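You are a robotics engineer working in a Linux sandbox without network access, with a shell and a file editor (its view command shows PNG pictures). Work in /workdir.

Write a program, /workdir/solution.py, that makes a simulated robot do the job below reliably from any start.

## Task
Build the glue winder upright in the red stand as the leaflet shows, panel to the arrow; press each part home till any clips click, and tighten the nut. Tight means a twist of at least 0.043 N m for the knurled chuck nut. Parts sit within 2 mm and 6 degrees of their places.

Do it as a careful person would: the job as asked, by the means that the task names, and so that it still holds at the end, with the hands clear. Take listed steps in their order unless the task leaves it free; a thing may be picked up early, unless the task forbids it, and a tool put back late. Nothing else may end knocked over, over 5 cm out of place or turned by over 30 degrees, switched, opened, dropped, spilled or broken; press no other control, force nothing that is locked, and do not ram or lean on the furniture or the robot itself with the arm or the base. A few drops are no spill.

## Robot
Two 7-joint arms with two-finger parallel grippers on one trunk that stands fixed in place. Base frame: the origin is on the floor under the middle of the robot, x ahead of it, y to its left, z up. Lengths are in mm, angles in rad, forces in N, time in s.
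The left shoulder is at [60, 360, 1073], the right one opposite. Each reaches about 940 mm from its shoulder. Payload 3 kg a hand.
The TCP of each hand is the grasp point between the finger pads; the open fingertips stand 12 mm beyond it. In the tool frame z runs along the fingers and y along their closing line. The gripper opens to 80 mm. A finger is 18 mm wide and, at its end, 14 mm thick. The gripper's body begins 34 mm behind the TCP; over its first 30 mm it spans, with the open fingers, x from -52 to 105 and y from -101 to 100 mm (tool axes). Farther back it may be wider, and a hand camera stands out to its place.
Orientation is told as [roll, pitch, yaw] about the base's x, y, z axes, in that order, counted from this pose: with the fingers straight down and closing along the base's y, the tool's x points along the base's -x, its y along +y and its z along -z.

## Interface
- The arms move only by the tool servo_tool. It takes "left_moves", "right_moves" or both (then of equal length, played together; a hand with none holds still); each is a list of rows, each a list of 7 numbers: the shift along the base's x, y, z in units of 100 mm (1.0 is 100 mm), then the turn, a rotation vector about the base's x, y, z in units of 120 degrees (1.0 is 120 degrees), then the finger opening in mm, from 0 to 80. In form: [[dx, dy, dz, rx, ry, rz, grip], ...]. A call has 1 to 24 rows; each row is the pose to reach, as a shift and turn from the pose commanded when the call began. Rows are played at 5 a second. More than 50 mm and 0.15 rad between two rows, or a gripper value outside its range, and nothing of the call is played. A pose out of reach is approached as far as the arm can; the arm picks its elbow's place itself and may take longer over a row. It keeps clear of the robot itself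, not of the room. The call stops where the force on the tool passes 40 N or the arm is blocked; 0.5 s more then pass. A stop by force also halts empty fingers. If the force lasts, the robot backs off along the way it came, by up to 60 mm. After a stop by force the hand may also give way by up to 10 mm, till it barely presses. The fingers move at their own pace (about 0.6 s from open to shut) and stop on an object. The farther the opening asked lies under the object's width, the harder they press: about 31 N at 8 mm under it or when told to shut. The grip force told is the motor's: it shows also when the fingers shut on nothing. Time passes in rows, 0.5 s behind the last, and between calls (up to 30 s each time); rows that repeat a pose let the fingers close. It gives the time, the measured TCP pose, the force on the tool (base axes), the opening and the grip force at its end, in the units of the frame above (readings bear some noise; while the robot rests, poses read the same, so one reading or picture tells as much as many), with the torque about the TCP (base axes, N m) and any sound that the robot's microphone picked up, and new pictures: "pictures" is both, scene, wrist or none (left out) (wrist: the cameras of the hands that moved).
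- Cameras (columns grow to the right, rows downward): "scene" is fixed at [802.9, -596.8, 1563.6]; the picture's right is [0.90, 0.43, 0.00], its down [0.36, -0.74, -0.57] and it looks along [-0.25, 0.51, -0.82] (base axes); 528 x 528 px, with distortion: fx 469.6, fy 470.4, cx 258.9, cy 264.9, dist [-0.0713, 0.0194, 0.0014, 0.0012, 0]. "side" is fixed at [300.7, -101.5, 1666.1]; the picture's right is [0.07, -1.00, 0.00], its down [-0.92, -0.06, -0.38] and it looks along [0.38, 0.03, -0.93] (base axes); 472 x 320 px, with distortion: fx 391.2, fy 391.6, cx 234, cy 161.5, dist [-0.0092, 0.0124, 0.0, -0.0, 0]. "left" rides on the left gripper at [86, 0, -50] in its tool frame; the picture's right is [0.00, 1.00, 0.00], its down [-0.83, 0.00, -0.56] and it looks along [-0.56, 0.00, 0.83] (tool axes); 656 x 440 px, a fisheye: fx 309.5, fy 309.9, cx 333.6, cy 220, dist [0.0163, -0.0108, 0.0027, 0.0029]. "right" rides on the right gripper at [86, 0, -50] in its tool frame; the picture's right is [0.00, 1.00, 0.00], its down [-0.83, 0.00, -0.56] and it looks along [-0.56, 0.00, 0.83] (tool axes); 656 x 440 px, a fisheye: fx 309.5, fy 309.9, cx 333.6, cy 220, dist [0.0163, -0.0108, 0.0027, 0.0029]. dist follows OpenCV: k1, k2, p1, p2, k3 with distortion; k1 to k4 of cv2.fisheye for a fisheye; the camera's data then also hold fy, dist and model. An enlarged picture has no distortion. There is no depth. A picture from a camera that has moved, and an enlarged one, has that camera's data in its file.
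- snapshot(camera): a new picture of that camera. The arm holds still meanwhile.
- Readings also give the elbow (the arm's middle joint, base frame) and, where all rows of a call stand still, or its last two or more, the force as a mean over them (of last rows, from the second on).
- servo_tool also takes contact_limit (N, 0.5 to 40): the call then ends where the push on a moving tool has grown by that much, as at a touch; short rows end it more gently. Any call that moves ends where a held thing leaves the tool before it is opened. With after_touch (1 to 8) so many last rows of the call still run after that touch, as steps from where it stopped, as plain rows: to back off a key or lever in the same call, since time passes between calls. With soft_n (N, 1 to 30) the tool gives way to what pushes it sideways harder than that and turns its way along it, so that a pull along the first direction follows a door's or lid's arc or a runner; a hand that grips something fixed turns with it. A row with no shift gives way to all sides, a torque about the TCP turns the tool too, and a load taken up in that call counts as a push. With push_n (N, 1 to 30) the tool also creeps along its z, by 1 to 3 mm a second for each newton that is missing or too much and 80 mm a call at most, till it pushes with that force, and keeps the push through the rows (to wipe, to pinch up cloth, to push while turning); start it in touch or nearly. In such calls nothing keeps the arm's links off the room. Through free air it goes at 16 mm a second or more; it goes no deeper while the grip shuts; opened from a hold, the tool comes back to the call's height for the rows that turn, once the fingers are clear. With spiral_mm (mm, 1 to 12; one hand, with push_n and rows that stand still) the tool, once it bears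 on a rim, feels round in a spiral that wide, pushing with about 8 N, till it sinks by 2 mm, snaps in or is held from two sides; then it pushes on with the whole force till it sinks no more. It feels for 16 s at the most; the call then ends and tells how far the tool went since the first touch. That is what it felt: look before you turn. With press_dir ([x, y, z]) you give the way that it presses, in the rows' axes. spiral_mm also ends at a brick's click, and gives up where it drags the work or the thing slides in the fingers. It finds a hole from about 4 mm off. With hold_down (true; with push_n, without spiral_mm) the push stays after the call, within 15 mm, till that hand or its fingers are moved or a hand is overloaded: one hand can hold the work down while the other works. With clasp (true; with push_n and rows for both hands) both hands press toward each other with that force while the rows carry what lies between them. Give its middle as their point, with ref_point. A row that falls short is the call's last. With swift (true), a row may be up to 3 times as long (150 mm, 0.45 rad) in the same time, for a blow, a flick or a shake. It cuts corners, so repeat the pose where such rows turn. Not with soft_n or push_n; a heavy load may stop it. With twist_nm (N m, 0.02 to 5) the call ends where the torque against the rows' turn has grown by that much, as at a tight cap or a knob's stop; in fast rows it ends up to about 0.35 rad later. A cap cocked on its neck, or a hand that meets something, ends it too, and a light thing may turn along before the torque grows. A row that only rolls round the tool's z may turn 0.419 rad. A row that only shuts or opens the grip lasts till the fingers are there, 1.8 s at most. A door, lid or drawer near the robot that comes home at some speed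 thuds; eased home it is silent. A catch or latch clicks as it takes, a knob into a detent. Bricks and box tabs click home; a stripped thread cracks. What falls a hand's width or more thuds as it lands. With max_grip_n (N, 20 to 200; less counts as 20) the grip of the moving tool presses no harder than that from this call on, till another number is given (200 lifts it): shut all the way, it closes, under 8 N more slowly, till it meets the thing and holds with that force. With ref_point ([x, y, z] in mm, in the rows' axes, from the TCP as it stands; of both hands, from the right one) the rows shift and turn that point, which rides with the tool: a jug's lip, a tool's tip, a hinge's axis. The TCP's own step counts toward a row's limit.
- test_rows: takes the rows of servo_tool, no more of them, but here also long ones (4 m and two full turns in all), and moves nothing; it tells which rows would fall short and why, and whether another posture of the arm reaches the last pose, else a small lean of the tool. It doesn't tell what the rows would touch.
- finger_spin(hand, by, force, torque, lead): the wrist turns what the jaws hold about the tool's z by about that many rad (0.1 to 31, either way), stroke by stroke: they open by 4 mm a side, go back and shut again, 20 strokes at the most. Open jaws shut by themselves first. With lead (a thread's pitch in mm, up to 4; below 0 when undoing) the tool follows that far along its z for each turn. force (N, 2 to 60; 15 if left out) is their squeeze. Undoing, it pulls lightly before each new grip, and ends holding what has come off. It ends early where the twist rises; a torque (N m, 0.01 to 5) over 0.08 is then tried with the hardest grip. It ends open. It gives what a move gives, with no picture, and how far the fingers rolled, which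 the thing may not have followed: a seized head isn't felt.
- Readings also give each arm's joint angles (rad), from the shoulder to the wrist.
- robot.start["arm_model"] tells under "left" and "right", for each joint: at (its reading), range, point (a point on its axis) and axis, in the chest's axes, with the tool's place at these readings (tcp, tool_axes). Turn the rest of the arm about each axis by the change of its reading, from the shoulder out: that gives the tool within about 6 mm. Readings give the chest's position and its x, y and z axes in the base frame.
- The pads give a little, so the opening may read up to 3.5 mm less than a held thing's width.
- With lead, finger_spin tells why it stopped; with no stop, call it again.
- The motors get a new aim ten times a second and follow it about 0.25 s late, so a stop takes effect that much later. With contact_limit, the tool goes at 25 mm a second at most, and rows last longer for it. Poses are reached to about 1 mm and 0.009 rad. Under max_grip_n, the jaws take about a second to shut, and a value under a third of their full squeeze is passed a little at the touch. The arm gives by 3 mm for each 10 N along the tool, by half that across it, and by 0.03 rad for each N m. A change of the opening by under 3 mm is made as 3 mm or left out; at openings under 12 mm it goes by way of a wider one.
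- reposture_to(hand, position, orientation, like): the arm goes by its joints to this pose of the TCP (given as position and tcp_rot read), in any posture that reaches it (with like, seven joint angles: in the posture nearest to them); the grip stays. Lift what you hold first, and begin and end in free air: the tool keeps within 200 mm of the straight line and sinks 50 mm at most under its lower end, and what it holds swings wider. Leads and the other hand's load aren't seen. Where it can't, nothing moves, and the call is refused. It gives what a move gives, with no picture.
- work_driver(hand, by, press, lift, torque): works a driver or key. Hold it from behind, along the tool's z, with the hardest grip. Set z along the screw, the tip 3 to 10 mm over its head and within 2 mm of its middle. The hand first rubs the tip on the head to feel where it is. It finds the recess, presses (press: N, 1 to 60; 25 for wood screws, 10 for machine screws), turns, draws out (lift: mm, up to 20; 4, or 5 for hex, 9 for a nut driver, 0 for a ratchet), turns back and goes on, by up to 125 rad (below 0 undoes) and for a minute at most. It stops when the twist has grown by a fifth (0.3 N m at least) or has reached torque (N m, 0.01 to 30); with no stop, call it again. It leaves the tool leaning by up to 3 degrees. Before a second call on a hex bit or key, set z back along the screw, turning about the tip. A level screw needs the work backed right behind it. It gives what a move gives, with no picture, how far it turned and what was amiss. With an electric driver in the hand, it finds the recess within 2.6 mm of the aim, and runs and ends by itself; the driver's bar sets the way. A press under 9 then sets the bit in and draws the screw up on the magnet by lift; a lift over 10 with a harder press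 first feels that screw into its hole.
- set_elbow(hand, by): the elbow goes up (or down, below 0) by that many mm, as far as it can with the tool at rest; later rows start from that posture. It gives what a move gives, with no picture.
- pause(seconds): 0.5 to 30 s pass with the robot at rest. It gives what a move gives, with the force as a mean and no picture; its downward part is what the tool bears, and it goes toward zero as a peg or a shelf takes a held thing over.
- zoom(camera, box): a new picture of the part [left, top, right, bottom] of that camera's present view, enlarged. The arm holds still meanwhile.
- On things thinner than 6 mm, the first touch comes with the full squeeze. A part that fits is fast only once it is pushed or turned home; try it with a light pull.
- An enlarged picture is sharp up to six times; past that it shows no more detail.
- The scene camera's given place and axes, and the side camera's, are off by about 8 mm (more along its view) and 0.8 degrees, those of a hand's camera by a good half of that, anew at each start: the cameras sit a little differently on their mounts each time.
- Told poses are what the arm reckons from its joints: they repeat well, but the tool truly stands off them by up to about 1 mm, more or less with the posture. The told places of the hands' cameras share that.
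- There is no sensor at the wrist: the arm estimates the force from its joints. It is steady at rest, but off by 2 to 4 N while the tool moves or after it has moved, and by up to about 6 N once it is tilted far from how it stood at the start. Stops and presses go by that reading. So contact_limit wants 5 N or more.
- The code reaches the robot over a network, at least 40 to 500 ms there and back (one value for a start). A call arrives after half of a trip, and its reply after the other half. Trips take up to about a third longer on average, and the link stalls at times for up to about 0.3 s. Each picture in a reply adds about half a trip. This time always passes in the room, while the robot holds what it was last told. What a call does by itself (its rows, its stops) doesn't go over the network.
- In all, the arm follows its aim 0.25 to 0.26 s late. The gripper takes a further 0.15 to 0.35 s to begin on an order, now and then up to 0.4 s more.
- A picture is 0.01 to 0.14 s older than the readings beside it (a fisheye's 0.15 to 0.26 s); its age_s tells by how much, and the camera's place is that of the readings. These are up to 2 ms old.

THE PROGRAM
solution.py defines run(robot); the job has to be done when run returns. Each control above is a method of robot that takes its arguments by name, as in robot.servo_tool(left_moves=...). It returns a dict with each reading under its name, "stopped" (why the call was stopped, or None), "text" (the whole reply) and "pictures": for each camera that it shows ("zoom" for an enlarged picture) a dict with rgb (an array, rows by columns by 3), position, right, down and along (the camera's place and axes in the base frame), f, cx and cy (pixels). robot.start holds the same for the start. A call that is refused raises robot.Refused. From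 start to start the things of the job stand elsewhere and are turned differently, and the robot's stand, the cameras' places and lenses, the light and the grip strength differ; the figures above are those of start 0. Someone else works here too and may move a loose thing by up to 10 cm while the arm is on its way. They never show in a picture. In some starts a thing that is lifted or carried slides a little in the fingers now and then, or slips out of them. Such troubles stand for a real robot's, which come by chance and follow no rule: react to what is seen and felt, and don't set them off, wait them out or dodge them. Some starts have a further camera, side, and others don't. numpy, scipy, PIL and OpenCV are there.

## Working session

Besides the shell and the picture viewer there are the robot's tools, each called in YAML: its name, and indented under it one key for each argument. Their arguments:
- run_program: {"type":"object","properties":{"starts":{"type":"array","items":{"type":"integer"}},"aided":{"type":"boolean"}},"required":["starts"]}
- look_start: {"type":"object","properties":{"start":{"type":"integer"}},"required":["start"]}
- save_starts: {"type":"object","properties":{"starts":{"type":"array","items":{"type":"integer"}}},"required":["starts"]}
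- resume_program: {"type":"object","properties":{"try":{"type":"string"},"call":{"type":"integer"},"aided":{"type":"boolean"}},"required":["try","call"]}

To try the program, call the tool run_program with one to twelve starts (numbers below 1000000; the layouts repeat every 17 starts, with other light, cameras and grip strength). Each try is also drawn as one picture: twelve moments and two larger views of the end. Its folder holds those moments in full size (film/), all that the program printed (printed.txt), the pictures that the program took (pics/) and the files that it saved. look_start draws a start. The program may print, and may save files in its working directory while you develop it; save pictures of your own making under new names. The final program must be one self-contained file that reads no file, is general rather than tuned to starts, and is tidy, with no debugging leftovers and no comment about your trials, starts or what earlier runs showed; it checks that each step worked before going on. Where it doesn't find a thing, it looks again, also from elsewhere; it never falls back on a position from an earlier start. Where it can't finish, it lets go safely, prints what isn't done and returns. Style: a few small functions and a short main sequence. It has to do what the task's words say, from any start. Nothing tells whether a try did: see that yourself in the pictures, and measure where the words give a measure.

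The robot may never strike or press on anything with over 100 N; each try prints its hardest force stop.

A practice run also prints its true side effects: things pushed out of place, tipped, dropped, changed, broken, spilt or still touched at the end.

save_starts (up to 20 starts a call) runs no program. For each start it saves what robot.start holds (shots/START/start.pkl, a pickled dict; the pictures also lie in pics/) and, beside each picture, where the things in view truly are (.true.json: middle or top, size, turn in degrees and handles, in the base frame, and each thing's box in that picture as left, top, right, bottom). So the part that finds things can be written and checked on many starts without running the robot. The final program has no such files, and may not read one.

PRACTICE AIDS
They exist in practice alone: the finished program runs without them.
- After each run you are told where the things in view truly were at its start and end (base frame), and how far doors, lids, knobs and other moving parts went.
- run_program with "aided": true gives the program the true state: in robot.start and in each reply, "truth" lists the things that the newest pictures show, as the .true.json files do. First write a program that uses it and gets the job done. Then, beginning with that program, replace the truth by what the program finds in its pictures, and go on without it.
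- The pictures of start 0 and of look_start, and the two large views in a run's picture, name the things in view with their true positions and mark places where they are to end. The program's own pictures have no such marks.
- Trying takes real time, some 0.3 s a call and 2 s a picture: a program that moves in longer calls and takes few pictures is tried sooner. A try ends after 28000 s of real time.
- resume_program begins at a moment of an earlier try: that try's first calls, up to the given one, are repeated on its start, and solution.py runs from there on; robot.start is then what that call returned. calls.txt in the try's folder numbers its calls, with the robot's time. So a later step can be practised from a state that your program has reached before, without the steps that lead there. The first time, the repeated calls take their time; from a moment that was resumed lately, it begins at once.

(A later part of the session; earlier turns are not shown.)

```bash
cd /workdir; cat src/d_vision.py; cat dev/final.sh dev/w.py dev/harness.py
```

```text
# ---------------------------------------------------------------- seeing

SLANTS = 8


def colour_maps(rgb):
    """For each colour, how well each pixel agrees with it, from 0 to 1."""
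    hue, saturation, brightness = cv2.split(cv2.cvtColor(np.clip(rgb / 255, 0, 1), cv2.COLOR_RGB2HSV))
    channels = ((hue + 30) % 360 - 30, 8), (saturation, 0.12), (brightness, 0.08)
    return [np.prod([np.clip(1 + np.minimum(values - low, high - values) / soft, 0, 1)
                     for (values, soft), (low, high) in zip(channels, ranges)], axis=0) for ranges in COLOURS.values()]


def edge_maps(image):
    """For each slant, how clearly an edge of that slant passes by each pixel, from 0 to 1."""
    right, down = cv2.Sobel(image, -1, 1, 0) / 8, cv2.Sobel(image, -1, 0, 1) / 8
    slants = np.arange(SLANTS, dtype=np.float32) * np.pi / SLANTS
    slopes = np.array([np.linalg.norm(right * np.cos(a) + down * np.sin(a), axis=2) for a in slants])
    edges = np.maximum(slopes - 1.5 * np.roll(slopes, SLANTS // 2, axis=0) - 0.004, 0) / (slopes + 0.03)
    return [cv2.GaussianBlur(each, (0, 0), 0.8) for each in edges]


class View:
    """An enlarged picture, the camera's pose on what carries it, and the things that may stand in its way."""

    def __init__(self, picture, carrier, mount, screens=()):
        self.focal, self.centre = picture["f"], np.array([picture["cx"], picture["cy"]])
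        self.carrier, self.mount, self.screens = carrier, Thing(None, mount), list(screens)
        self.image = cv2.GaussianBlur(np.log(picture["rgb"].astype(np.float32) + 25), (0, 0), 1.0)
        self.maps = {}

    @property
    def camera(self):
        return self.carrier @ self.mount.pose

    @property
    def eye(self):
        return self.camera[:3, 3]

    def pixels(self, points):
        local = apply(inverse(self.camera), points)
        return local[..., :2] / np.maximum(local[..., 2:], 1) * self.focal + self.centre

    def point_at(self, pixel, height):
        ray = self.camera[:3, :3] @ np.r_[(pixel - self.centre) / self.focal, 1]
        return self.eye + ray * (height - self.eye[2]) / min(ray[2], -0.05)

    def scale(self, point):
        """Pixels per mm at this point."""
        return self.focal / max((point - self.eye) @ self.camera[:3, 2], 1)

    def shows(self, points, thing=None):
        """Which of these points (of the thing) lie in the picture with nothing in their way."""
        pixels = self.pixels(points)
        shown = np.all((pixels > 4) & (pixels < np.array(self.image.shape[1::-1]) - 5), axis=1)
        for screen in self.screens:
            if thing is None or screen.shape is not thing.shape:
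                shown[shown] = ~screen.hides(self.eye, points[shown])
        return shown

    def edges(self, thing):
        """The numbers of the thing's edge points that show, and how much each counts."""
        chosen, weights = thing.shape.edges_from(apply(inverse(thing.pose), self.eye))
        shown = self.shows(apply(thing.pose, thing.shape.points[chosen]), thing)
        return chosen[shown], weights[shown]

    def trace(self, thing, chosen):
        """These edge points in the room and in the picture, and the way across each edge in the picture."""
        points = apply(thing.pose, thing.shape.points[chosen])
        pixels = self.pixels(points)
        along = self.pixels(points + 0.01 * thing.shape.tangents[chosen] @ thing.pose[:3, :3].T) - pixels
        return points, pixels, unit(along[:, ::-1] * (1, -1))

    def nearest_edges(self, pixels, across, width):
        """How many pixels across from each place the picture has its best edge, and how sure that is (0 to 1)."""
        steps = np.arange(-int(3 * width) - 3, int(3 * width) + 4)
        lines = pixels[:, None] + steps[None, :, None] * across[:, None]
        beside = across[:, None, ::-1] * (2, -2)
        profile = sum(cv2.remap(self.image, (lines + k * beside).astype(np.float32), None, cv2.INTER_LINEAR,
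                                borderMode=cv2.BORDER_REPLICATE) for k in (-1, 0, 1)) / 3
        slope = np.linalg.norm(profile[:, 2:] - profile[:, :-2], axis=2)
        before, here, after = slope[:, :-2], slope[:, 1:-1], slope[:, 2:]
        offsets = steps[2:-2] + np.clip((before - after) / np.minimum(2 * (before - 2 * here + after), -1e-9), -0.5, 0.5)
        peaks = (here >= before) & (here > after) & (here > 0.02)
        sure = peaks * here / (here + 0.08) * np.exp(-(offsets / width) ** 2 / 2)
        return offsets[np.arange(len(pixels)), sure.argmax(axis=1)], sure.max(axis=1)

    def evidence(self, grain):
        """The edge and colour maps of the picture, shrunk by about this many pixels to one, and the exact factor."""
        shrink = min(1.0, 1.5 ** -np.round(np.log(grain) / np.log(1.5)))
        if shrink not in self.maps:
            small = cv2.resize(self.image, None, fx=shrink, fy=shrink, interpolation=cv2.INTER_AREA)
            self.maps[shrink] = (np.array(edge_maps(small) + colour_maps(np.exp(small) - 25)) * 255).astype(np.uint8)
        return self.maps[shrink], shrink

    def colour_dots(self, thing, chosen):
        """The pixels, maps and weights of those of these dots that show; each colour counts about the same."""
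        points = apply(thing.pose, thing.shape.dots[chosen])
        shown = self.shows(points, thing)
        colours = thing.shape.dot_colours[chosen][shown]
        weights = 1 / (np.bincount(colours, minlength=1)[colours] + 3)
        return self.pixels(points[shown]), SLANTS + colours, weights / max(weights.sum(), 1e-9)

    def rgb_at(self, pixels):
        return np.exp(self.image[tuple(np.round(pixels[:, ::-1]).astype(int).T)]) - 25

    def colour_share(self, thing):
        """How well the picture has the thing's colours where they belong, from 0 to 1."""
        pixels, layers, weights = self.colour_dots(thing, thing.shape.dots_from(apply(inverse(thing.pose), self.eye)))
        if not len(pixels):
            return 0.0
        return np.array(colour_maps(self.rgb_at(pixels)[None]))[layers - SLANTS, 0, np.arange(len(pixels))] @ weights

    def shades(self, thing, colour):
        """How the thing's dots of that colour show."""
        pixels, layers, _ = self.colour_dots(thing, thing.shape.dots_from(apply(inverse(thing.pose), self.eye)))
        return self.rgb_at(pixels[layers == SLANTS + list(COLOURS).index(colour)])

    def match(self, thing, reach, grain=0.35):
        """How well the thing fits the picture at best when shifted by up to reach (mm), and that shift in pixels."""
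        chosen, counts, dots = thing.shape.sketch_from(apply(inverse(thing.pose), self.eye))
        points, pixels, across = self.trace(thing, chosen)
        shown = self.shows(points, thing)
        if shown.sum() < 6:
            return 0.0, np.zeros(2)
        slants = np.round(np.arctan2(across[:, 1], across[:, 0]) / np.pi * SLANTS).astype(int) % SLANTS
        dot_pixels, dot_layers, dot_weights = self.colour_dots(thing, dots)
        scale = self.scale(thing.middle)
        maps, shrink = self.evidence(grain * scale)
        span = int(reach * scale * shrink) + 1
        cells = np.round((np.r_[pixels[shown], dot_pixels] + 0.5) * shrink - 0.5).astype(int)[:, ::-1]
        low, high = cells.min(axis=0) - span, cells.max(axis=0) + span + 1
        piece = np.pad(maps[:, max(low[0], 0):high[0], max(low[1], 0):high[1]],
                       [(0, 0), *np.maximum(np.c_[-low, high - maps.shape[1:]], 0)])
        windows = np.lib.stride_tricks.sliding_window_view(piece, (2 * span + 1, 2 * span + 1), axis=(1, 2))
        windows = windows[(np.r_[slants[shown], dot_layers], *(cells - low - span).T)]
        edges = np.einsum("n,nij->ij", (counts[shown] / counts[shown].sum()).astype(np.float32), windows[:shown.sum()])
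        colours = np.einsum("n,nij->ij", dot_weights.astype(np.float32), windows[shown.sum():])
        scores = edges / 255 * (0.3 + 0.7 * colours / 255) * np.sqrt(counts[shown].sum() / counts.sum())
        best = np.unravel_index(scores.argmax(), scores.shape)
        return scores[best], (np.array(best[::-1]) - span) / shrink


def slack(frame, shifts, degrees):
    """How far a pose may be off, along and about the axes of a frame."""
    return frame, np.r_[np.broadcast_to(shifts, 3), np.radians(np.broadcast_to(degrees, 3))]


def levers(frame, points, ways):
    """How far points move along these ways for each shift and turn of the frame."""
    return np.c_[ways @ frame[:3, :3], np.cross(points - frame[:3, 3], ways) @ frame[:3, :3]]


def fit(sights, loose, reaches=(), widths=(0.5, 0.4, 0.3, 0.2, 0.15, 0.1, 0.1)):
    """Moves the loose things and camera mounts till the edges of each (view, thing) lie on those of the picture.

    First each thing is matched as a whole within the reaches, then edge by edge within the widths.
    Gives for each sight the share of its edges that was found, or nan where it hardly shows."""
    columns = {item: slice(6 * i, 6 * i + 6) for i, item in enumerate(loose)}
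    stiffness = np.concatenate([spread for _, spread in loose.values()]) ** -2.0
    moved = np.zeros(len(stiffness))
    for round_, width in enumerate((*reaches, *widths), -len(reaches)):
        if round_ in (-len(reaches), 0, 4):
            edges = [view.edges(thing) for view, thing in sights]
        normal, pull, shares = np.diag(stiffness), -stiffness * moved, np.full(len(sights), np.nan)
        for i, ((view, thing), (chosen, weights)) in enumerate(zip(sights, edges)):
            if len(chosen) < 6:
                continue
            points, pixels, across = view.trace(thing, chosen)
            scale = view.scale(points.mean(axis=0))
            if round_ < 0:
                score, offset = view.match(thing, width, max(min(width / 8, 0.35), width / 25))
                reach, offsets, sure = 1.5 * scale, across @ offset, np.full(len(chosen), score ** 2)
            else:
                reach = max(width * scale, 0.7)
                offsets, sure = view.nearest_edges(pixels, across, reach)
            ways = np.c_[across, -np.sum(across * (pixels - view.centre), axis=1) / view.focal] @ view.camera[:3, :3].T
            slopes = np.zeros((len(chosen), len(moved)))
            if thing in loose:
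                slopes[:, columns[thing]] = levers(loose[thing][0], points, ways)
            if view.mount in loose:
                slopes[:, columns[view.mount]] = -levers(view.carrier @ loose[view.mount][0], points, ways)
            weighted = slopes.T * sure * weights * (scale / (2 * reach)) ** 2
            normal, pull = normal + weighted @ slopes, pull + weighted @ offsets / scale
            shares[i] = sure @ weights / weights.sum()
        step = np.linalg.solve(normal, pull)
        moved += step
        for item, (frame, _) in loose.items():
            item.pose = frame @ nudge(step[columns[item]]) @ inverse(frame) @ item.pose
    return shares


def lock_on(sights, loose, reach):
    """A fit from that far off. It is made twice, as it may first catch on the edges next to the right ones."""
    fit(sights, loose, (reach, 2.5), (0.5, 0.4, 0.3))
    return fit(sights, loose, (1.2,), (0.25, 0.2, 0.15, 0.1, 0.1))


def showing(thing, views, shares):
    """How well the thing shows by its edges and its colours in those of the views that have it, from 0 to 1."""
    scores = [share * view.colour_share(thing) for share, view in zip(shares, views) if np.isfinite(share)]
    return np.sum(scores) / max(len(scores), 1)


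def best_of(views, thing, changes, play, degrees, reach, enough=1.0):
    """Locks the thing on to the views, and unless it shows well enough, also after each change of its pose.

    A change is kept only if clearly more of the pictures' edges then bear the thing out than would by chance."""
    needed, at = -np.inf, thing.pose
    for change in (np.eye(4), *changes):
        trial = Thing(thing.shape, at @ about(thing.shape.dots.mean(axis=0) * Z, change))
        shares = lock_on([(view, trial) for view in views], {trial: slack(pose(trial.middle), play, degrees)}, reach)
        score, length = showing(trial, views, shares), sum(view.edges(trial)[1].sum() for view in views)
        if (score - 0.15) * length > needed:
            needed, thing.pose = (1.1 * score - 0.14) * length, trial.pose
            if score > enough:
                return


def blueness(views, thing):
    """Votes of the thing's blue dots: three for each that shows clearly bluer than the grey ones, else one against."""
    tints = [[np.log(view.shades(thing, colour) + 25) @ (-1, 0, 1) for colour in ("blue", "grey")] for view in views]
    return sum(np.where(blue > np.median(grey) + 0.4, 3, -1).sum() for blue, grey in tints if len(grey))


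def right_way_round(views, thing, play, degrees):
    """Locks the thing on to the views, turned over if they show it so. The housing's front is known by its buttons."""
    best_of(views, thing, FLIPS, play, degrees, 6)
    other_way = Thing(thing.shape, thing.pose @ turn(Z, 180))
    if thing.shape is SHAPES["housing"] and blueness(views, other_way) > blueness(views, thing) + 2:
        thing.pose = other_way.pose


def swing_on(views, thing, pivot):
    """Leans the thing about the pivot till it fits the first view, then along that one's sight till it fits the second."""
    sight_line = views[0].eye - pivot
    for view in views:
        axis = unit(sight_line * (1, 1, 0) if view is views[0] else np.cross(sight_line, thing.pose[:3, 2]))
        trials = [Thing(thing.shape, about(pivot, turn(axis, degrees)) @ thing.pose)
                  for degrees in sorted(np.arange(-15, 15.1, 0.5), key=abs)]
        thing.pose = max(trials, key=lambda trial: view.match(trial, 1.2, 0.25)[0]).pose
    fit([(view, thing) for view in views], {thing: slack(pose(pivot), (1, 1, 0.05), 0.3)}, (1.2,), (0.2, 0.15))
#!/bin/bash
cd /workdir; cat src/[a-x]_*.py | grep -vE '^\s*note\(' > solution.py; python3 -m py_compile solution.py && wc -l solution.py; grep -n "note(" solution.py
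def stack(P,room):
    S=room.things['stand'].pose
    return ' '.join('%s %s/%.0f'%(n[:4],apply(inverse(S),P.truth[n]['centre']).round(1),P.truth[n]['tilt']) for n in room.built[-3:] if n in P.truth)
_run=run
def run(robot):
    P,room,c=begin(robot); use(P,room); g=globals(); id0,p0,l0=identify,persist,let_go
    def id1(room,parts,views,tumbled=False):
        if not tumbled: pickle.dump(dict(views=[pack(v) for v in views],room=freeze(room),start={k:v for k,v in P.start.items() if k!='truth'},truth=P.truth),open('tiles.pkl','wb'))
        return id0(room,parts,views,tumbled)
    def p1(room,step,*a,**kw):
        if kw: return p0(room,step,*a,**kw)
        tag=a[0].name if a else step.__name__
        if c is not None and (tag=='survey' or tag in c['room']['built']): return
        if c is not None and any(x.load for x in room.arms):
            arm=[x for x in room.arms if x.load][0]; push_in(room,arm); make_sure(room,arm,a[0]); add_to_build(room,a[0])
        else: p0(room,step,*a)
        if tag=='survey':
            note('missing',[n for n in PARTS if n not in room.things])
            for n in PARTS:
                if n in room.things and n in P.truth and np.linalg.norm(room.things[n].middle-P.truth[n]['centre'])>6: note('WRONG',n,versus(P,n,room.things[n]))
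        note('TRUTH',stack(P,room)); checkpoint(room,P,tag)
        if tag=='stand_rod' and 'after_rod' in g: after_rod(room,P)
    g['identify'],g['persist'],g['Room']=id1,p1,lambda robot:room
    try: _run(robot)
    except Exception as e:
        import traceback; note(traceback.format_exc()); print('CRASH',room.built[-1],repr(e)[:200])


import pickle, time, os, sys
np.set_printoptions(precision=2, suppress=True, linewidth=170)
def truth(o):
    t=o.get('truth'); t=t['things'] if isinstance(t,dict) else t
    return {x['name']:x for x in t or []}
_vi=View.__init__
def _init(s,picture,*a,**k): _vi(s,picture,*a,**k); s.rgb=picture['rgb']
View.__init__=_init
def pack(v): return dict(pic=dict(rgb=v.rgb,f=v.focal,cx=v.centre[0],cy=v.centre[1]),carrier=v.carrier,mount=v.mount.pose)
def unpack(d): return View(d['pic'],d['carrier'],d['mount'])
def draw(view,things,scale=1):
    im=view.rgb.copy()
    if scale!=1: im=cv2.resize(im,None,fx=scale,fy=scale,interpolation=cv2.INTER_CUBIC)
    for t,col in zip(things,itertools.cycle([(255,0,255),(255,255,0),(0,255,255)])):
        ids,w=view.edges(t); u=(view.pixels(apply(t.pose,t.shape.points[ids]))+.5)*scale-.5
        for p in u: cv2.circle(im,(int(p[0]*16),int(p[1]*16)),14,col,-1,cv2.LINE_AA,4)
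    return np.ascontiguousarray(im[::-1,::-1] if view.camera[2,1]>0 else im)
def sheet(ims,out,cols=3,size=560,labels=None):
    ims=[cv2.resize(i,(size,size),interpolation=cv2.INTER_AREA) for i in ims]
    for i,l in zip(ims,labels or []): cv2.putText(i,str(l),(4,16),0,.5,(255,255,0),1,cv2.LINE_AA)
    while len(ims)%cols: ims.append(np.zeros_like(ims[0]))
    cv2.imwrite(out,np.vstack([np.hstack(ims[i:i+cols]) for i in range(0,len(ims),cols)])[...,::-1])
def six(p): return np.r_[p[:3,3],np.degrees(Rotation.from_matrix(p[:3,:3]).as_rotvec())]
LONG={'tail piece':'tail piece','blue contact board':'contact board','round cell':'cell','green control board':'control board','drive motor':'motor','gearbox':'gearbox','ball bearing':'bearing','winding rod':'rod','cell sleeve':'cell sleeve','motor mount':'motor mount','tool housing':'housing','nose piece':'nose piece','chuck body':'chuck body','knurled chuck nut':'nut','collet':'collet'}
ALLSH={**SHAPES,**POSTS,'stand':STAND,'bolts':BOLTS,'leaflet':LEAFLET,'next kit':NEXT_KIT}
def freeze(room): return dict(tints=[a.tint for a in room.arms],things={n:t.pose.copy() for n,t in room.things.items()},built=list(room.built),table=room.table,misses=dict(room.misses),aims=[a.aim for a in room.arms],grasps=[a.grasp and {**vars(a.grasp),'part':a.grasp.part.name} for a in room.arms],arms=[(a.mount,a.grip,None if a.load is None else ([n for n in SHAPES if SHAPES[n] is a.load.shape][0],a.load.pose)) for a in room.arms])
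def thaw(room,f):
    room.things={n:Thing(ALLSH[n],p.copy()) for n,p in f['things'].items()}; room.built=list(f['built']); room.table=f['table']; room.misses=dict(f['misses'])
    for a,t in zip(room.arms,f.get('tints',())): a.tint=t
    for a,(m,g,l) in zip(room.arms,f['arms']): a.mount,a.grip,a.load=m,g,l and Thing(SHAPES[l[0]],l[1])
    for a,g in zip(room.arms,f.get('grasps',())): 
        if isinstance(g,dict): a.grasp=Grasp.__new__(Grasp); vars(a.grasp).update(g,part=PARTS[g['part']])
def note(*a): pass
def label(g):
    p=g.pose; side=heading(p[:3,1])-90; tilt=np.degrees(np.arctan2(-(turn(Z,-side)@p)[0,2],-p[2,2]))
    return ('end' if abs(p[2,1])>.5 else '%d/%d'%(round(side)%360,round(tilt)))+('L%dS%d'%(g.lean,g.skew) if g.lean or g.skew else '')
```

```bash
cd /workdir; cat dev/harness2.py dev/mk.sh dev/dry.py dev/dryall.sh; cat src/h_survey.py; grep -n "HAND\b" src/c_models.py; sed -n '/^HAND/,/^PALM/p' src/c_models.py; grep -n "^PALM\|^FINGER" -A2 src/c_models.py
```

```text
import builtins, re, resource
START=int(re.findall(r'start(\d+)',os.getcwd())[-1]) if 'start' in os.getcwd() else -1
def note(*a):
    with open('log.txt','a') as f: builtins.print(*a,file=f)
class Proxy:
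    def __init__(s,robot,start=None,calls=0): s.r=robot; s.start=start or robot.start; s.calls=calls; s.Refused=robot.Refused; s.last=robot.start; s.truth={}
    def __getattr__(s,name):
        f=getattr(s.r,name)
        def g(**k):
            s.calls+=1; o=f(**k); s.last=o
            if o.get('truth'): s.truth.update({LONG.get(n,n):t for n,t in truth(o).items()})
            if name!='zoom':
                extra=[l for l in o['text'].split('\n') if not re.match(r'(left_|right_|chest|t:|truth)',l) and l.strip()]
                extra=[l for l in extra if not re.match(r'(left|right) joints allow|stops so far',l)]
                if extra or o.get('stopped'): note('   #',s.calls,name,('|'.join(extra) or o.get('stopped'))[:400])
            return o
        return g
LOOKS=[]; NDUMP=[0]
_look=Room.look
def _l(s,*a,**k): v=_look(s,*a,**k); LOOKS.append(v); del LOOKS[:-4]; return v
Room.look=_l
def dump(tag,views,things,P):
    f='d%03d_%s'%(P.calls,tag.replace(' ','_'))
    sheet([draw(v,things) for v in views],f+'.jpg',cols=len(views),size=640)
    pickle.dump(dict(views=[pack(v) for v in views],things=[([n for n in ALLSH if ALLSH[n] is t.shape][0],t.pose.copy()) for t in things],arms=[(a.tool,a.width) for a in ROOM[0].arms]),open(f+'.pkl','wb'))
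ROOM=[]
def checkpoint(room,P,tag,**more):
    st={k:v for k,v in P.start.items() if k!='truth'}
    pickle.dump(dict(calls=P.calls,room=freeze(room),start=st,**more),open('cp_%s.pkl'%tag.replace(' ','_'),'wb')); note('checkpoint',tag,'call',P.calls,'t',P.last.get('t'),'cpu %.0f'%time.process_time(),'MB',resource.getrusage(0).ru_maxrss//1024)
def begin(robot):
    import signal
    def boom(*a): raise SystemExit('WATCHDOG')
    signal.signal(signal.SIGALRM,boom); signal.alarm(globals().get('WATCH',900))
    f='/workdir/dev/resume%d.pkl'%START
    if robot.start['t']>0.5:
        c=pickle.load(open(f,'rb')); P=Proxy(robot,c['start'],c['calls']); room=Room(P); thaw(room,c['room'])
        for i,a in enumerate(room.arms): a.read(robot.start); a.aim=c['room']['aims'][i] if distance(c['room']['aims'][i],a.tool)<3 else (note('REPLAY DIVERGED'),a.tool)[1]
    else: c=None; P=Proxy(robot); room=Room(P)
    ROOM[:]=[room]
    return P,room,c
def versus(P,name,thing):
    t=P.truth.get(name)
    return '' if t is None else 'vs truth %s yaw %.1f tilt %.1f'%(thing.middle-t['centre'],t['yaw'],t['tilt'])
def use(P,room):
    g=globals()
    m0,s0=g['measure'],g['sight']
    def m1(room,move):
        th=room.things[move.grasp.part.name]; was=th.pose.copy(); ok=m0(room,move)
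        note(' measure',move.grasp.part.name,ok,'moved',th.middle-apply(was,th.shape.middle),'%.1f'%angle(was,th.pose),six(th.pose),'low %.2f'%(th.dots[:,2].min()-room.floor(th.middle)),versus(P,move.grasp.part.name,th))
        dump('m',LOOKS[-2:],[th],P); return ok
    def s1(room,arm,thing,*a,**k):
        was=thing.pose.copy(); S=room.things['stand'].pose.copy(); r=s0(room,arm,thing,*a,**k); S1=room.things['stand'].pose
        note(' sight',P.calls,'moved',six(inverse(was)@thing.pose),'build',(S1-S)[:3,3],'in stand',six(inverse(S1)@thing.pose),'last',six(inverse(S1)@room.things[[n for n in room.built if n in room.things][-1]].pose),np.round(r,2)[:2] if np.ndim(r) else '%.2f'%r)
        dump('s',LOOKS[-2:],[thing]+[room.things[n] for n in room.built[::-1] if n in room.things and room.things[n] is not thing][:2],P); return r
    g['measure'],g['sight']=m1,s1
#!/bin/bash
cd /workdir; cat src/[a-x]_*.py dev/harness.py "$@" > /workdir/solution.py
import os; os.environ['OPENBLAS_NUM_THREADS']='1'
exec(open('/workdir/dev/lib.py').read()); cv2.setNumThreads(1)
import types, glob, collections, traceback
STEP=2.5; DEPTH=5
class Fake:
    class Refused(Exception): pass
    def __init__(s,start):
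        s.start=start; s.o=dict(start); s.ch={k:Chain(start,k) for k in('left','right')}; s.calls=0; s.rows=0; s.short=0; s.held={}
        for c in s.ch.values(): c.low=c.low-0.02; c.high=c.high+0.02
        s.cmd={k:pose(start[k+'_position'],Rotation.from_euler('xyz',start[k+'_tcp_rot']).as_matrix())@DOWNWARD for k in s.ch}
    def put(s,k,tool,j):
        s.cmd[k]=tool; s.o.update({k+'_position':tool[:3,3],k+'_tcp_rot':Rotation.from_matrix((tool@inverse(DOWNWARD))[:3,:3]).as_euler('xyz'),k+'_joint angles':j,'stopped':None})
    def reposture_to(s,hand,position,orientation,like):
        s.calls+=1; s.rows+=25; s.rep=getattr(s,'rep',0)+1
        s.put(hand,pose(position,Rotation.from_euler('xyz',orientation).as_matrix())@DOWNWARD,np.array(like)); return dict(s.o)
    def servo_tool(s,**kw):
        s.calls+=1
        for k in s.ch:
            rows=kw.get(k+'_moves')
            if not rows: continue
            assert len(rows)<=24
            s.rows+=len(rows)+2.5; c0=last=s.cmd[k]; j=np.array(s.o[k+'_joint angles'])
            for r in rows:
                t=pose(c0[:3,3]+100*np.array(r[:3]),Rotation.from_rotvec(np.radians(120)*np.array(r[3:6])).as_matrix()@c0[:3,:3])
                assert distance(t,last)<=50 and np.radians(angle(t,last))<=.15,('row',distance(t,last),angle(t,last))
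                n=s.ch[k].solve(t,j,0,25)
                if n is None: s.short+=1; s.where=traceback.extract_stack()[-4].name
                else: j=n
                last=t
            s.put(k,last,j); s.o[k+'_gripper_width']=max(rows[-1][6],s.held.get(k,0))
        return dict(s.o)
def load(k):
    if os.path.exists(f'dev/room{k}.pkl'): st,fr=pickle.load(open(f'dev/room{k}.pkl','rb'))
    else: c=pickle.load(open(sorted(glob.glob(f'runs/*_start{k}/cp_survey.pkl'))[-1],'rb')); st,fr=c['start'],c['room']
    R=Fake(st); room=Room(R); thaw(room,fr); return R,room
rng=np.random.default_rng(int(os.environ.get('SEED',0)))
Room.look=lambda s,*a,**k: types.SimpleNamespace(colour_share=lambda t:1)
def lock_on(sights,loose,reach):
    for t in loose: t.pose=pose(rng.normal(0,.3,3))@t.pose
fit=lambda sights,*a,**k: np.ones(len(sights))
right_way_round=best_of=lambda views,thing,*a,**k: lock_on(0,[thing],0)
sight=lambda *a,**k:.6
def press(arm,force,depth): arm.go(path(arm.aim,shift(z=DEPTH-depth)@arm.aim))
_grip,_let=grip,let_go
LINE=[]
def grip(room,move):
    room.arms[0].robot.held[move.arm.side]=move.grasp.width-1; _grip(room,move)
    LINE.append('%s:%s%s%s'%(move.grasp.part.name[:3]+move.grasp.part.name[-1],move.arm.side[0],label(move.grasp),'' if move.last or move.goal is None else '>up' if move.goal[2,2]>.9 else '>lay'))
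def let_go(room,arm): arm.robot.held[arm.side]=0; return _let(room,arm)
def note(*a):
    if os.environ.get('V'): print(*a)
_stroke=Spanner.stroke
def stroke(s):
    _stroke(s)
    if not LINE[-1].startswith('arc'): LINE.append('arc%s%d'%(s.arm.side[0],s.length))
    return s.turned>THREAD
Spanner.stroke=stroke
LEAN=[0]
def sight_in_build(room,arm,part,thing):
    if part.name=='rod' and 'nut' in room.built and LEAN[0]: LEAN[0]=0; thing.pose=thing.pose@turn(Z,a:=rng.uniform(0,360))@turn(X,5.5)@turn(Z,-a)
    arm.clicked=part.has_clips and not os.environ.get('NOCLICK')
    return .6
_ms=make_sure
def make_sure(room,arm,part): arm.clicked=not os.environ.get('NOCLICK'); return _ms(room,arm,part)
def dry(k):
    R,room=load(k); LINE.clear(); t00=time.time(); fails=[]; LEAN[0]=1
    for n,step,a in [('clear',clear_round_stand,()),*[(n,build_in,(p,)) for n,p in PARTS.items()],('tighten',tighten,()),('stand_rod',stand_rod,()),('withdraw',withdraw,())]:
        t0=time.time()
        try:
            if a and n not in room.things: raise Trouble('missing')
            step(room,*a)
        except Trouble as e:
            fails.append(f'!! {n}: {e} '+'/'.join(f.name for f in traceback.extract_tb(e.__traceback__)[1:]))
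            if os.environ.get('STOP'): globals().update(room=room,R=R); raise
            for x in room.arms: x.load=None; R.held.clear(); R.put(x.side,x.home,x.chain.reach(x.home)); x.read(R.o); x.aim=x.tool
        if a:
            part=a[0]; room.things[n]=Thing(part.shape,room.things[part.base].pose@shift(z=part.seat))
            if n not in room.built: room.built.append(n)
            if n=='rod': room.things[n].pose=room.things[n].pose@turn(Z,b:=rng.uniform(0,360))@turn(X,7)@turn(Z,-b)
        if time.time()-t0>8: LINE.append('(%.0fs)'%(time.time()-t0))
    print(k,'L%d'%(int(k)%17),' '.join(l for l in LINE if os.environ.get('ALL') or not l.endswith('/0')),'| calls',R.calls,'sim %.0f'%(R.rows/5),'short',R.short,getattr(R,'where',''),'rep',getattr(R,'rep',0),'cpu %.0f'%(time.time()-t00),flush=True)
    for f in fails: print('     ',f,flush=True)
if __name__=='__main__':
    for k in sys.argv[1:]: dry(k)
cd /workdir; S=${1:-dry}; (timeout 560 python3 dev/$S.py 0 36 37 18 20 22 41 42 > /tmp/d1.txt 2>&1 &  timeout 560 python3 dev/$S.py 23 24 25 26 29 31 33 46 48 > /tmp/d2.txt 2>&1; wait); cat /tmp/d1.txt /tmp/d2.txt | cut -c1-260 | sed 's/  */ /g'


# ---------------------------------------------------------------- getting to know the table

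def view_from_above(room, arm, point, radius, away=330):
    """A picture of a place on the table from the arm's side, or None if the arm can't get there."""
    facing = heading(point - arm.chain.points[0])
    stations = [(facing + aside, elevation, away + more)
                for more in (0, 90, 220) for elevation in (62, 52, 72, 40) for aside in (0, 30, -30)]
    return room.look(arm, point, radius) if room.go_to_see(arm, point, stations) else None


def find_stand(room):
    """Finds the stand in wide views of the table and checks it from nearer. Gives each arm's wide view."""
    for ahead, aside in ((600, 170), (520, 330), (720, 60)):
        views = {arm: view for arm, side in zip(room.arms, (1, -1))
                 if (view := view_from_above(room, arm, np.array([ahead, side * aside, room.table]), 450, away=480))}
        for _, stand in search([*views.values()], STAND, "red", [(UPRIGHT, yaw) for yaw in range(0, 90, 10)], room.table)[:3]:
            stand.pose = pose(stand.pose[:3, 3]) @ turn(Z, heading(stand.pose[:3, 0]))
            view = view_from_above(room, room.nearest_arm(stand.middle), stand.middle, 90)
            if not view:
                continue
            quarters = [best_match(view, [turned(stand, quarter + a) for a in (-6, -3, 0, 3, 6)], 30, 0.8)[1]
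                        for quarter in (0, 90, 180, 270)]
            score, stand = max(((confirm(each, [view], lean=0.1), each) for each in quarters), key=lambda pair: pair[0])
            if score > 0.25:
                room.things.update({"stand": stand, "leaflet": Thing(LEAFLET, stand.pose @ shift(y=160)),
                                    "next kit": Thing(NEXT_KIT, stand.pose)})
                return views
    raise Trouble("the red stand is nowhere to be seen")


def find_mount(fingers, mount):
    """Moves the camera's mount till each (view, finger) agrees, and tells how well they do then, from 0 to 1."""
    def agreement(at):
        mount.pose = at
        return sum(view.match(finger, 18, 0.6)[0] for view, finger in fingers)

    mount.pose = max([mount.pose @ shift(z=depth) for depth in range(-27, 28, 3)], key=agreement)
    fit(fingers, {mount: slack(mount.pose, (8, 8, 2), 0.01)}, (18, 6, 3), ())
    return np.nanmean(fit(fingers, {mount: slack(mount.pose, 4, 0.6)}, (3, 1.5)))


def calibrate(room, arm):
    """Finds how the camera truly sits on the hand and its colour cast, from pictures of the fingers; then the stand by it."""
    stand, fingers, sights = room.things["stand"], [], []
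    facing = heading(stand.middle - arm.chain.points[0])
    for opening, asides in zip((70, 50, 30), ((0, 15, -15), (70, 55, 40, 25, 10), (-70, -55, -40, -25, -10))):
        if room.go_to_see(arm, stand.middle, [(facing + aside, elevation, away) for away, elevation in (
                (260, 55), (380, 45), (550, 40)) for aside in asides]):
            sights.append((room.look(arm, stand.middle, 65), stand))
        arm.set_grip(opening, rest=3)
        view = View(arm.zoom(arm.tool[:3, 3], opening / 2 + 32), np.eye(4), arm.mount, [Thing(PALM, np.eye(4))])
        fingers += [(view, Thing(FINGER, inverse(arm.tool) @ finger.pose)) for finger in arm.fingers()]
    mount = Thing(None, arm.mount)
    for view, _ in fingers + sights:
        view.mount = mount
    if find_mount(fingers, mount) < 0.3:
        raise Trouble(f"the {arm.side} camera doesn't show its fingers where they should be")
    white = np.median(np.concatenate([view.shades(finger, "white") for view, finger in fingers]), axis=0)
    arm.mount, arm.tint = mount.pose, np.clip(arm.tint * white / white[1] / FINGERS_WHITE, 0.8, 1.2)
    fit(sights, {stand: slack(stand.pose, 20, (0.1, 0.1, 3))}, (25, 4, 2))


def find_fixtures(room, overviews, views):
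    """Finds the leaflet and the two boards, each near its place round the stand."""
    stand = room.things["stand"].pose
    room.table = stand[2, 3]
    room.things.update({"bolts": Thing(BOLTS, stand), "next kit": Thing(NEXT_KIT, stand)})
    for name, shape, at in (("leaflet", LEAFLET, (-10, 195)), ("left board", BOARD, (-150, -15)), ("right board", BOARD, (155, -25))):
        guesses = [Thing(shape, stand @ shift(*at) @ turn(Z, yaw)) for yaw in np.arange(-15, 15.1, 1.5)]
        found = [best_match(view, guesses, 90, 2.5)[1] for view in overviews]
        scores = [np.nanmean(np.r_[0, fit([(view, thing) for view in overviews + views], {thing: slack(
            thing.pose, (10, 10, 0.1), (0.01, 0.01, 2))}, widths=(6, 5, 4, 3, 2, 1.5, 1))]) for thing in found]
        thing = found[np.argmax(np.multiply(scores, [sum(view.colour_share(each) for view in overviews) for each in found]))]
        room.things[name] = thing if shape is LEAFLET else Thing(POSTS[name], thing.pose)


def close_views(room, thing):
    """Close views of the thing from two sides, as far as an arm gets there."""
    arm = room.nearest_arm(thing.middle)
    facing = heading(thing.middle - arm.chain.points[0])
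    for way in (1, -1):
        if room.go_to_see(arm, thing.middle, [(facing + way * aside, elevation, away) for away, elevation in (
                (230, 55), (330, 50), (450, 45)) for aside in (40, 20, 0, -20, -40)]):
            yield room.look(arm, thing.middle, thing.shape.radius + 25, room.screens())


def second_look(room, thing):
    """Whether a close view from another side bears out that the thing is there."""
    view = next(close_views(room, thing), None)
    if not view:
        return False
    thing.pose = best_match(view, [turned(thing, yaw) for yaw in (0, -5, 5, 180, 175, 185)], 12, 0.5)[1].pose
    return confirm(thing, [view], play=(3, 3, 1)) > 0.22


def identify(room, parts, views, tumbled=False):
    """Notes those of the parts that the views show, the surest first and no two in one place."""
    for effort in (1, 3, 8):
        for view in views:
            view.screens += [thing for thing in room.screens() if thing not in view.screens]
        found = [(likely * score, part, seen) for part in parts if part.name not in room.things
                 for shape, stances, likely in part.guises(tumbled)
                 for score, seen in search(views, shape, part.colour, stances, room.table + 4, room.on_table, effort, part.mark)]
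        for score, part, seen in sorted(found, key=lambda each: -each[0]):
            if score > 0.26 / effort ** 0.4 and part.name not in room.things and room.has_place_for(part, seen.pose):
                if score > 0.45 or second_look(room, seen):
                    room.things[part.name] = Thing(part.shape, seen.pose)


def scan(room, places, away=330):
    """Views of these places (in the stand's axes), each by the arm nearest to it."""
    points, views = apply(room.things["stand"].pose, places), []
    for arm in room.arms:
        mine = [point for point in points if room.nearest_arm(point) is arm]
        if mine:
            room.park(room.other(arm))
        views += [view_from_above(room, arm, point, 0.41 * away, away) for point in mine]
    return [view for view in views if view]


TILES = [(x, y, 0) for i, x in enumerate((-240, -80, 80, 240)) for y in (-150, -10, 130)[::(-1) ** i]]


def survey(room):
    overviews = find_stand(room)
    for arm in sorted(room.arms, key=lambda arm: arm is room.nearest_arm(room.things["stand"].middle)):
        room.park(room.other(arm))
        calibrate(room, arm)
    for arm, view in overviews.items():
        view.mount.pose = arm.mount
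    views = scan(room, TILES)
    find_fixtures(room, [*overviews.values()], views)
    identify(room, PARTS.values(), views)
    for part in PARTS.values():
        if part.name not in room.things:
            find(room, part)


def find(room, part):
    """Looks for a part that has gone astray: round where it was last, then all over the table, then from farther off.

    Once it is spotted, two close views show how it lies. Tells whether it was found."""
    last = apply(inverse(room.things["stand"].pose), room.misses.get(part.name, np.zeros((0, 3)))[-1:]) * (1, 1, 0)
    for places, away in ((np.reshape([(at - 30 * X, at + 30 * X) for at in last], (-1, 3)), 330), (TILES, 300), (TILES, 420)):
        identify(room, [part], scan(room, places, away), tumbled=True)
        if part.name in room.things:
            views, spotted = [*close_views(room, room.things[part.name])], room.things.pop(part.name)
            identify(room, [part], views, tumbled=True)
            room.things.setdefault(part.name, spotted)
            return True
    return False
84:HAND = np.array([[(-21, -102, -100), (21, 102, -34)], [(-53, -20, -78), (-20, 20, -41)], [(70, -14, -84), (97, 14, -46)],
86:PALM = Shape(*[block(*box) for box in HAND[:2]], spacing=50)
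HAND = np.array([[(-21, -102, -100), (21, 102, -34)], [(-53, -20, -78), (-20, 20, -41)], [(70, -14, -84), (97, 14, -46)],
                 [(97, -14, -78), (108, 14, -55)], [(20, -9, -100), (80, 9, -66)], [(-46, -46, -150), (46, 46, -100)]], float)
PALM = Shape(*[block(*box) for box in HAND[:2]], spacing=50)
74:FINGER = Shape(
75-    solid("black", slab(-4.9, 0, 5, 5), slab(-4.9, 17.1, 0, 9.45), slab(10.45, 17.1, 0, 9.45), slab(12.5, 10.65, 0, 9.45),
76-          slab(12.5, 0, 5, 5)),
--
82:FINGERS_WHITE = np.array([0.88, 1, 1.07])  # as a camera without a colour cast shows it
83-PAD = np.array([[-8.7, 0, -4.7], [-8.7, 0, 10.3], [-5.8, 0, 12.55], [5.8, 0, 12.55], [8.7, 0, 10.3], [8.7, 0, -4.7]])
84-HAND = np.array([[(-21, -102, -100), (21, 102, -34)], [(-53, -20, -78), (-20, 20, -41)], [(70, -14, -84), (97, 14, -46)],
--
86:PALM = Shape(*[block(*box) for box in HAND[:2]], spacing=50)
87-
88-ROD_IN_HOLDER = Shape(solid("grey", (0, 13), (24, 13), (24, 3)), solid("any", (24, 1.86), (94.2, 1.86), (94.2, 0)))
```

```bash
cd /workdir; ls runs | tail -12; ls runs/040* | head -40; cat dev/knock.py; cat /tmp/e.py
```

```text
039_start45
039_start47
039_start49
039_start50
039_start51
040_start58
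040_start59
040_start61
040_start62
040_start63
040_start66
041_start58
runs/040_start58:
calls.txt
cp_bearing.pkl
cp_cell.pkl
cp_cell_sleeve.pkl
cp_clear_round_stand.pkl
cp_contact_board.pkl
cp_control_board.pkl
cp_gearbox.pkl
cp_housing.pkl
cp_motor.pkl
cp_motor_mount.pkl
cp_survey.pkl
cp_tail_piece.pkl
cp_withdraw.pkl
d069_m.jpg
d069_m.pkl
d085_m.jpg
d085_m.pkl
d094_s.jpg
d094_s.pkl
d097_s.jpg
d097_s.pkl
d1003_s.jpg
d1003_s.pkl
d1014_s.jpg
d1014_s.pkl
d107_s.jpg
d107_s.pkl
d112_m.jpg
d112_m.pkl
d121_s.jpg
d121_s.pkl
d123_s.jpg
d123_s.pkl
d126_s.jpg
d126_s.pkl
d136_s.jpg
d136_s.pkl
d141_m.jpg
WATCH=1500
def run(robot):
    P,room,c=begin(robot); use(P,room); n=[0]
    for name in ('servo_tool','reposture_to'):
        def wrap(name=name):
            f=Proxy.__getattr__(P,name)
            def g(**k):
                o=f(**k); s=robot.snapshot(camera='scene'); t={LONG.get(a,a):b for a,b in truth(s).items()}
                gb=t.get('gearbox') or t.get('bearing')
                import traceback
                note('   @',P.calls,name,[x for x in k if 'moves' in x or x=='hand'],[f.name for f in traceback.extract_stack()[-7:-2]],gb and (gb['centre'],gb['tilt']),np.array(o['right_joint angles']),np.array(o['right_position']))
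                cv2.imwrite('k%d.jpg'%P.calls,s['pictures']['scene']['rgb'][...,::-1])
                if gb and gb['tilt']>4: n[0]+=1
                if n[0]>1: raise SystemExit
                return o
            setattr(P,name,g)
        wrap()
    try: persist(room,lambda room: hold_over(room,fetch(room,PARTS['housing'])),tries=3)
    except SystemExit: pass
import re
def sub(f,a,b,n=1):
    s=open('src/'+f).read(); assert s.count(a)>=1,(f,a); assert n!=1 or s.count(a)==1,(f,a,s.count(a)); open('src/'+f,'w').write(s.replace(a,b))
```

```bash
cd /workdir; grep -h "refold" runs/03[5-9]_*/log.txt runs/040_*/log.txt | grep -v File | cut -c1-200 | head -60; grep -n "refold\|TROUBLE\|Refused\|checkpoint" runs/040_start63/log.txt | cut -c1-200 | head -60
```

```text
  refold right [-1.62  0.76  2.27  2.31 -0.07  1.92  0.8 ] [-0.35 -0.47  0.    2.48  0.    1.13 -0.35]
  refold right [-1.47  0.81  2.24  2.29 -0.25  2.06  0.58] [ 0.36 -0.48  0.13  2.48  0.07  1.13 -0.07]
  refold left [ 2.36  0.76 -2.29  2.46  0.57  1.29  0.37] [ 0.06 -0.48  0.01  2.49  0.01  1.13  0.06]
    if not (self.try_move(arm, goal, grip, rest) or self.refold_for(arm, goal) and self.try_move(arm, goal, grip, rest)):
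    arm.refold(arm.high_up(goal), way[1])
  refold right [ 0.43 -0.47  0.25  2.51  0.03  0.92  0.47] [-0.35 -0.47  0.    2.48 -0.    1.13 -0.35]
  refold left [ 1.39 -0.9  -0.93  2.48  0.01  1.12  1.79] [ 0.62 -0.47  0.03  2.4  -0.49  1.58 -1.15]
    self.refold_for(arm, arm.home)
    self.refold_for(arm, arm.home)
    self.park(self.other(arm), refold=False)
    if not self.try_move(arm, arm.home, rest=0) and refold:
    self.refold_for(arm, arm.home)
    self.refold_for(arm, arm.home)
    self.refold_for(arm, arm.home)
    self.refold_for(arm, arm.home)
    self.refold_for(arm, arm.home)
    if not self.try_move(arm, arm.home, rest=0) and refold:
    self.refold_for(arm, arm.home)
    self.refold_for(arm, arm.home)
    self.refold_for(arm, arm.home)
    self.refold_for(arm, arm.home)
  refold right [ 1.48 -1.17 -1.04  2.43 -0.83  1.41 -0.52] [ 1.65 -0.61 -0.8   2.41 -1.38  1.02 -1.8 ]
  refold right [-2.    0.6   2.49  2.35 -0.29  1.83 -2.98] [ 0.22 -0.47  0.15  2.37 -0.15  1.71 -3.57]
  refold right [-0.65 -0.81  0.91  2.29  0.23  2.04 -0.61] [ 0.36 -0.48  0.13  2.48  0.07  1.13 -0.07]
  refold right [-0.15 -0.49  0.41  2.31  0.3   1.98  0.16] [ 0.28 -0.48  0.13  2.48  0.07  1.13 -0.15]
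  refold left [ 1.98 -1.09 -1.09  2.45 -1.04  1.05  0.29] [ 0.55 -0.48  0.13  2.49  0.07  1.13 -0.48]
  refold right [ 0.3  -0.47  0.1   2.38  0.57  1.69  0.84] [-0.35 -0.47 -0.    2.48 -0.    1.13 -0.35]
  refold right [ 1.64 -1.21 -1.13  2.44 -1.06  1.02 -3.25] [ 2.75  1.15 -2.11  2.44  0.4   1.41 -1.85]
    if not (self.try_move(arm, goal, grip, rest) or self.refold_for(arm, goal) and self.try_move(arm, goal, grip, rest)):
    arm.refold(arm.high_up(goal), way[1])
  refold right [ 1.5  -0.87 -0.95  2.43 -0.94  1.32 -1.71] [-0.94  1.08  2.16  2.36 -0.69  1.81  0.55]
    if not (self.try_move(arm, goal, grip, rest) or self.refold_for(arm, goal) and self.try_move(arm, goal, grip, rest)):
    arm.refold(arm.high_up(goal), way[1])
  refold right [ 1.5  -1.02 -1.08  2.48 -0.74  0.89 -0.26] [-1.2   0.77  2.12  2.47 -0.9   0.74  0.42]
    if not (self.try_move(arm, goal, grip, rest) or self.refold_for(arm, goal) and self.try_move(arm, goal, grip, rest)):
    arm.refold(arm.high_up(goal), way[1])
  refold right [ 1.54 -0.91 -0.96  2.43 -0.98  1.36 -1.68] [-0.94  1.08  2.16  2.36 -0.69  1.81  0.55]
  refold left [ 1.81 -0.93 -0.96  2.43 -0.72  1.42  0.31] [ 0.51 -0.48  0.15  2.49  0.08  1.13 -0.17]
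3:checkpoint survey call 68 t None cpu 67 MB 475
5:checkpoint clear_round_stand call 68 t None cpu 68 MB 475
25:checkpoint tail piece call 99 t None cpu 71 MB 475
46:checkpoint contact board call 130 t None cpu 78 MB 475
66:checkpoint cell sleeve call 158 t None cpu 82 MB 475
84:checkpoint cell call 186 t None cpu 87 MB 475
102:checkpoint control board call 213 t None cpu 90 MB 475
125:checkpoint motor mount call 243 t None cpu 94 MB 475
143:checkpoint motor call 270 t None cpu 98 MB 475
162:checkpoint gearbox call 297 t None cpu 103 MB 475
183:checkpoint bearing call 328 t None cpu 108 MB 475
189:TROUBLE Traceback (most recent call last):
235:checkpoint housing call 392 t None cpu 138 MB 475
260:checkpoint nose piece call 426 t None cpu 143 MB 475
267:  refold right [ 1.64 -1.21 -1.13  2.44 -1.06  1.02 -3.25] [ 2.75  1.15 -2.11  2.44  0.4   1.41 -1.85]
268:TROUBLE Traceback (most recent call last):
280:    if not (self.try_move(arm, goal, grip, rest) or self.refold_for(arm, goal) and self.try_move(arm, goal, grip, rest)):
282:  File "solution.py", line 1054, in refold_for
283:    arm.refold(arm.high_up(goal), way[1])
285:  File "solution.py", line 870, in refold
296:Refused: it found no way there; nothing moved
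310:  refold right [ 1.5  -0.87 -0.95  2.43 -0.94  1.32 -1.71] [-0.94  1.08  2.16  2.36 -0.69  1.81  0.55]
311:TROUBLE Traceback (most recent call last):
323:    if not (self.try_move(arm, goal, grip, rest) or self.refold_for(arm, goal) and self.try_move(arm, goal, grip, rest)):
325:  File "solution.py", line 1054, in refold_for
326:    arm.refold(arm.high_up(goal), way[1])
328:  File "solution.py", line 870, in refold
339:Refused: it found no way there; nothing moved
353:  refold right [ 1.5  -1.02 -1.08  2.48 -0.74  0.89 -0.26] [-1.2   0.77  2.12  2.47 -0.9   0.74  0.42]
354:TROUBLE Traceback (most recent call last):
366:    if not (self.try_move(arm, goal, grip, rest) or self.refold_for(arm, goal) and self.try_move(arm, goal, grip, rest)):
368:  File "solution.py", line 1054, in refold_for
369:    arm.refold(arm.high_up(goal), way[1])
371:  File "solution.py", line 870, in refold
382:Refused: it found no way there; nothing moved
396:  refold right [ 1.54 -0.91 -0.96  2.43 -0.98  1.36 -1.68] [-0.94  1.08  2.16  2.36 -0.69  1.81  0.55]
434:checkpoint chuck body call 583 t None cpu 160 MB 475
452:checkpoint collet call 610 t None cpu 165 MB 475
470:checkpoint rod call 638 t None cpu 172 MB 475
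493:checkpoint nut call 677 t None cpu 186 MB 475
525:checkpoint tighten call 756 t None cpu 190 MB 475
575:TROUBLE Traceback (most recent call last):
597:checkpoint stand_rod call 853 t None cpu 217 MB 475
599:checkpoint withdraw call 859 t 1550.6 cpu 217 MB 475
```

```bash
cd /workdir; grep -h "checkpoint withdraw" runs/039_*/log.txt runs/040_*/log.txt; grep -B7 -A3 -h "force on\|40 N\|stopped" runs/040_start5[89]/log.txt runs/040_start6[123]/log.txt | grep -A4 -B7 "#.*N" | grep -v "home_in\|sight" | cut -c1-220 | head -120
```

```text
checkpoint withdraw call 145 t 300.3 cpu 11 MB 425
checkpoint withdraw call 155 t 302.9 cpu 13 MB 391
checkpoint withdraw call 678 t 1404.8 cpu 132 MB 457
checkpoint withdraw call 695 t 1310.6 cpu 135 MB 508
checkpoint withdraw call 741 t 1335.3 cpu 143 MB 492
checkpoint withdraw call 1039 t 1806.4 cpu 212 MB 497
checkpoint withdraw call 691 t 1246.6 cpu 159 MB 497
checkpoint withdraw call 655 t 1232.8 cpu 152 MB 481
checkpoint withdraw call 693 t 1275.0 cpu 167 MB 456
checkpoint withdraw call 859 t 1550.6 cpu 217 MB 475
checkpoint withdraw call 647 t 1258.3 cpu 187 MB 478
   press gone [ 0.   0.3 -2.4] lag [ 0.54 -0.4   0.3 ] [-0.1 -0.1 -0.1] 11.2 0.5
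   press gone [ 0.3  0.3 -3.8] lag [ 0.84 -0.19  1.4 ] [0.5 0.1 2.9] 11.2 0.4
   press gone [ 0.  -0.3 -4.2] lag [ 1.11 -0.36  3.5 ] [0.3 0.5 6.5] 11.2 0.4
   press gone [-0.3 -0.3 -4.5] lag [ 1.21 -0.4   5.7 ] [ 0.   0.6 11.5] 11.2 0.5
   press gone [-0.3 -0.3 -5. ] lag [ 1.44 -0.47  7.7 ] [-0.9  0.5 18.5] 11.2 0.6
   # 491 servo_tool heard: snap
   press gone [ 0.  -0.1 -5. ] lag [ 2.1  -0.31 10.2 ] [-2.2 -0.3 23.4] 11.2 0.8
   # 492 servo_tool stopped in row 3 (right hand): the force on the tool passed its limit at 40 N (the readings are from after the stop); the commanded pose is now the measured one
SEATED chuck body [ 0.35 -0.96  0.47 -1.21 -0.   31.72] 0.52 CLICKED
TRUTH hous [ 0.4  0.  67.4]/0 nose [  0.4  -0.1 113.4]/0 chuc [  0.4  -0.1 128.4]/0
--
--
   press from 4.42
   press gone [-0.1  0.3 -1.8] lag [-0.12 -0.22  0.37] [ 0.7  0.8 -0.4] 11.5 0.2
   press gone [ 0.2  0.1 -3.1] lag [ 0.11 -0.21  1.57] [-0.2 -0.1  3.4] 11.5 0.1
   press gone [-0.3  0.4 -3.4] lag [ 0.22 -0.06  3.77] [ 0.  -0.7  7.6] 11.5 0.3
   press gone [ 0.5  0.3 -3.5] lag [ 1.25 -0.01  6.17] [-1.4 -0.4 14.4] 11.5 0.4
   press gone [-0.1  0.4 -3.7] lag [1.65 0.12 8.47] [-0.7  0.8 17.5] 11.5 0.6
   press gone [-0.3  0.3 -3.5] lag [ 1.92 -0.06 11.17] [-0.2  0.5 24.8] 11.5 0.8
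   # 449 servo_tool stopped in row 2 (left hand): the force on the tool passed its limit at 40 N (the readings are from after the stop); the commanded pose is now the measured one
SEATED chuck body [  -0.28    0.01    1.53   -0.04    0.21 -120.83] 0.54 
--
--
   press from 4.24
   press gone [ 0.3  0.2 -1.8] lag [-0.25 -0.82  0.14] [-1.  -0.4  0.1] 11.3 0.1
   press gone [ 0.5  0.1 -3.3] lag [ 0.16 -0.78  1.14] [-0.3 -0.1  4. ] 11.3 0.3
   press gone [-0.4  0.3 -3.5] lag [ 0.08 -0.76  3.44] [-0.8  0.6  7.6] 11.3 0.4
   press gone [-0.1  0.5 -3.8] lag [ 0.65 -0.7   5.64] [-0.9  0.  11.2] 11.3 0.6
   press gone [-0.2  0.5 -3.9] lag [ 1.04 -0.6   8.04] [-0.9  0.2 15. ] 11.3 0.8
   press gone [ 0.1  0.5 -3.8] lag [ 1.76 -0.54 10.64] [ 0.  -0.1 20. ] 11.3 1.0
   # 565 servo_tool stopped in row 2 (left hand): the force on the tool passed its limit at 40 N (the readings are from after the stop); the commanded pose is now the measured one
SEATED chuck body [  0.13   0.36   1.6    0.47  -0.22 -61.29] 0.51 
```

```bash
cd /workdir; ls shots | head -40 | tr '\n' ' '; ls shots/1 shots/1/pics; python3 - <<'E'
import cv2,glob,numpy as np
ims=[]
for k in range(17):
    f=glob.glob(f'shots/{k}/pics/*scene.png')
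    if f: ims.append(cv2.resize(cv2.imread(f[0]),(330,330)))
while len(ims)%6: ims.append(np.zeros_like(ims[0]))
cv2.imwrite('/tmp/a.jpg',np.vstack([np.hstack(ims[i:i+6]) for i in range(0,len(ims),6)]))
E
```

```text
0 1 10 11 12 13 14 15 16 2 3 4 5 6 7 8 9 shots/1:
pics
start.pkl

shots/1/pics:
000_left.json
000_left.png
000_left.true.json
000_right.json
000_right.png
000_right.true.json
000_scene.json
000_scene.png
000_scene.true.json
000_side.json
000_side.png
000_side.true.json
```

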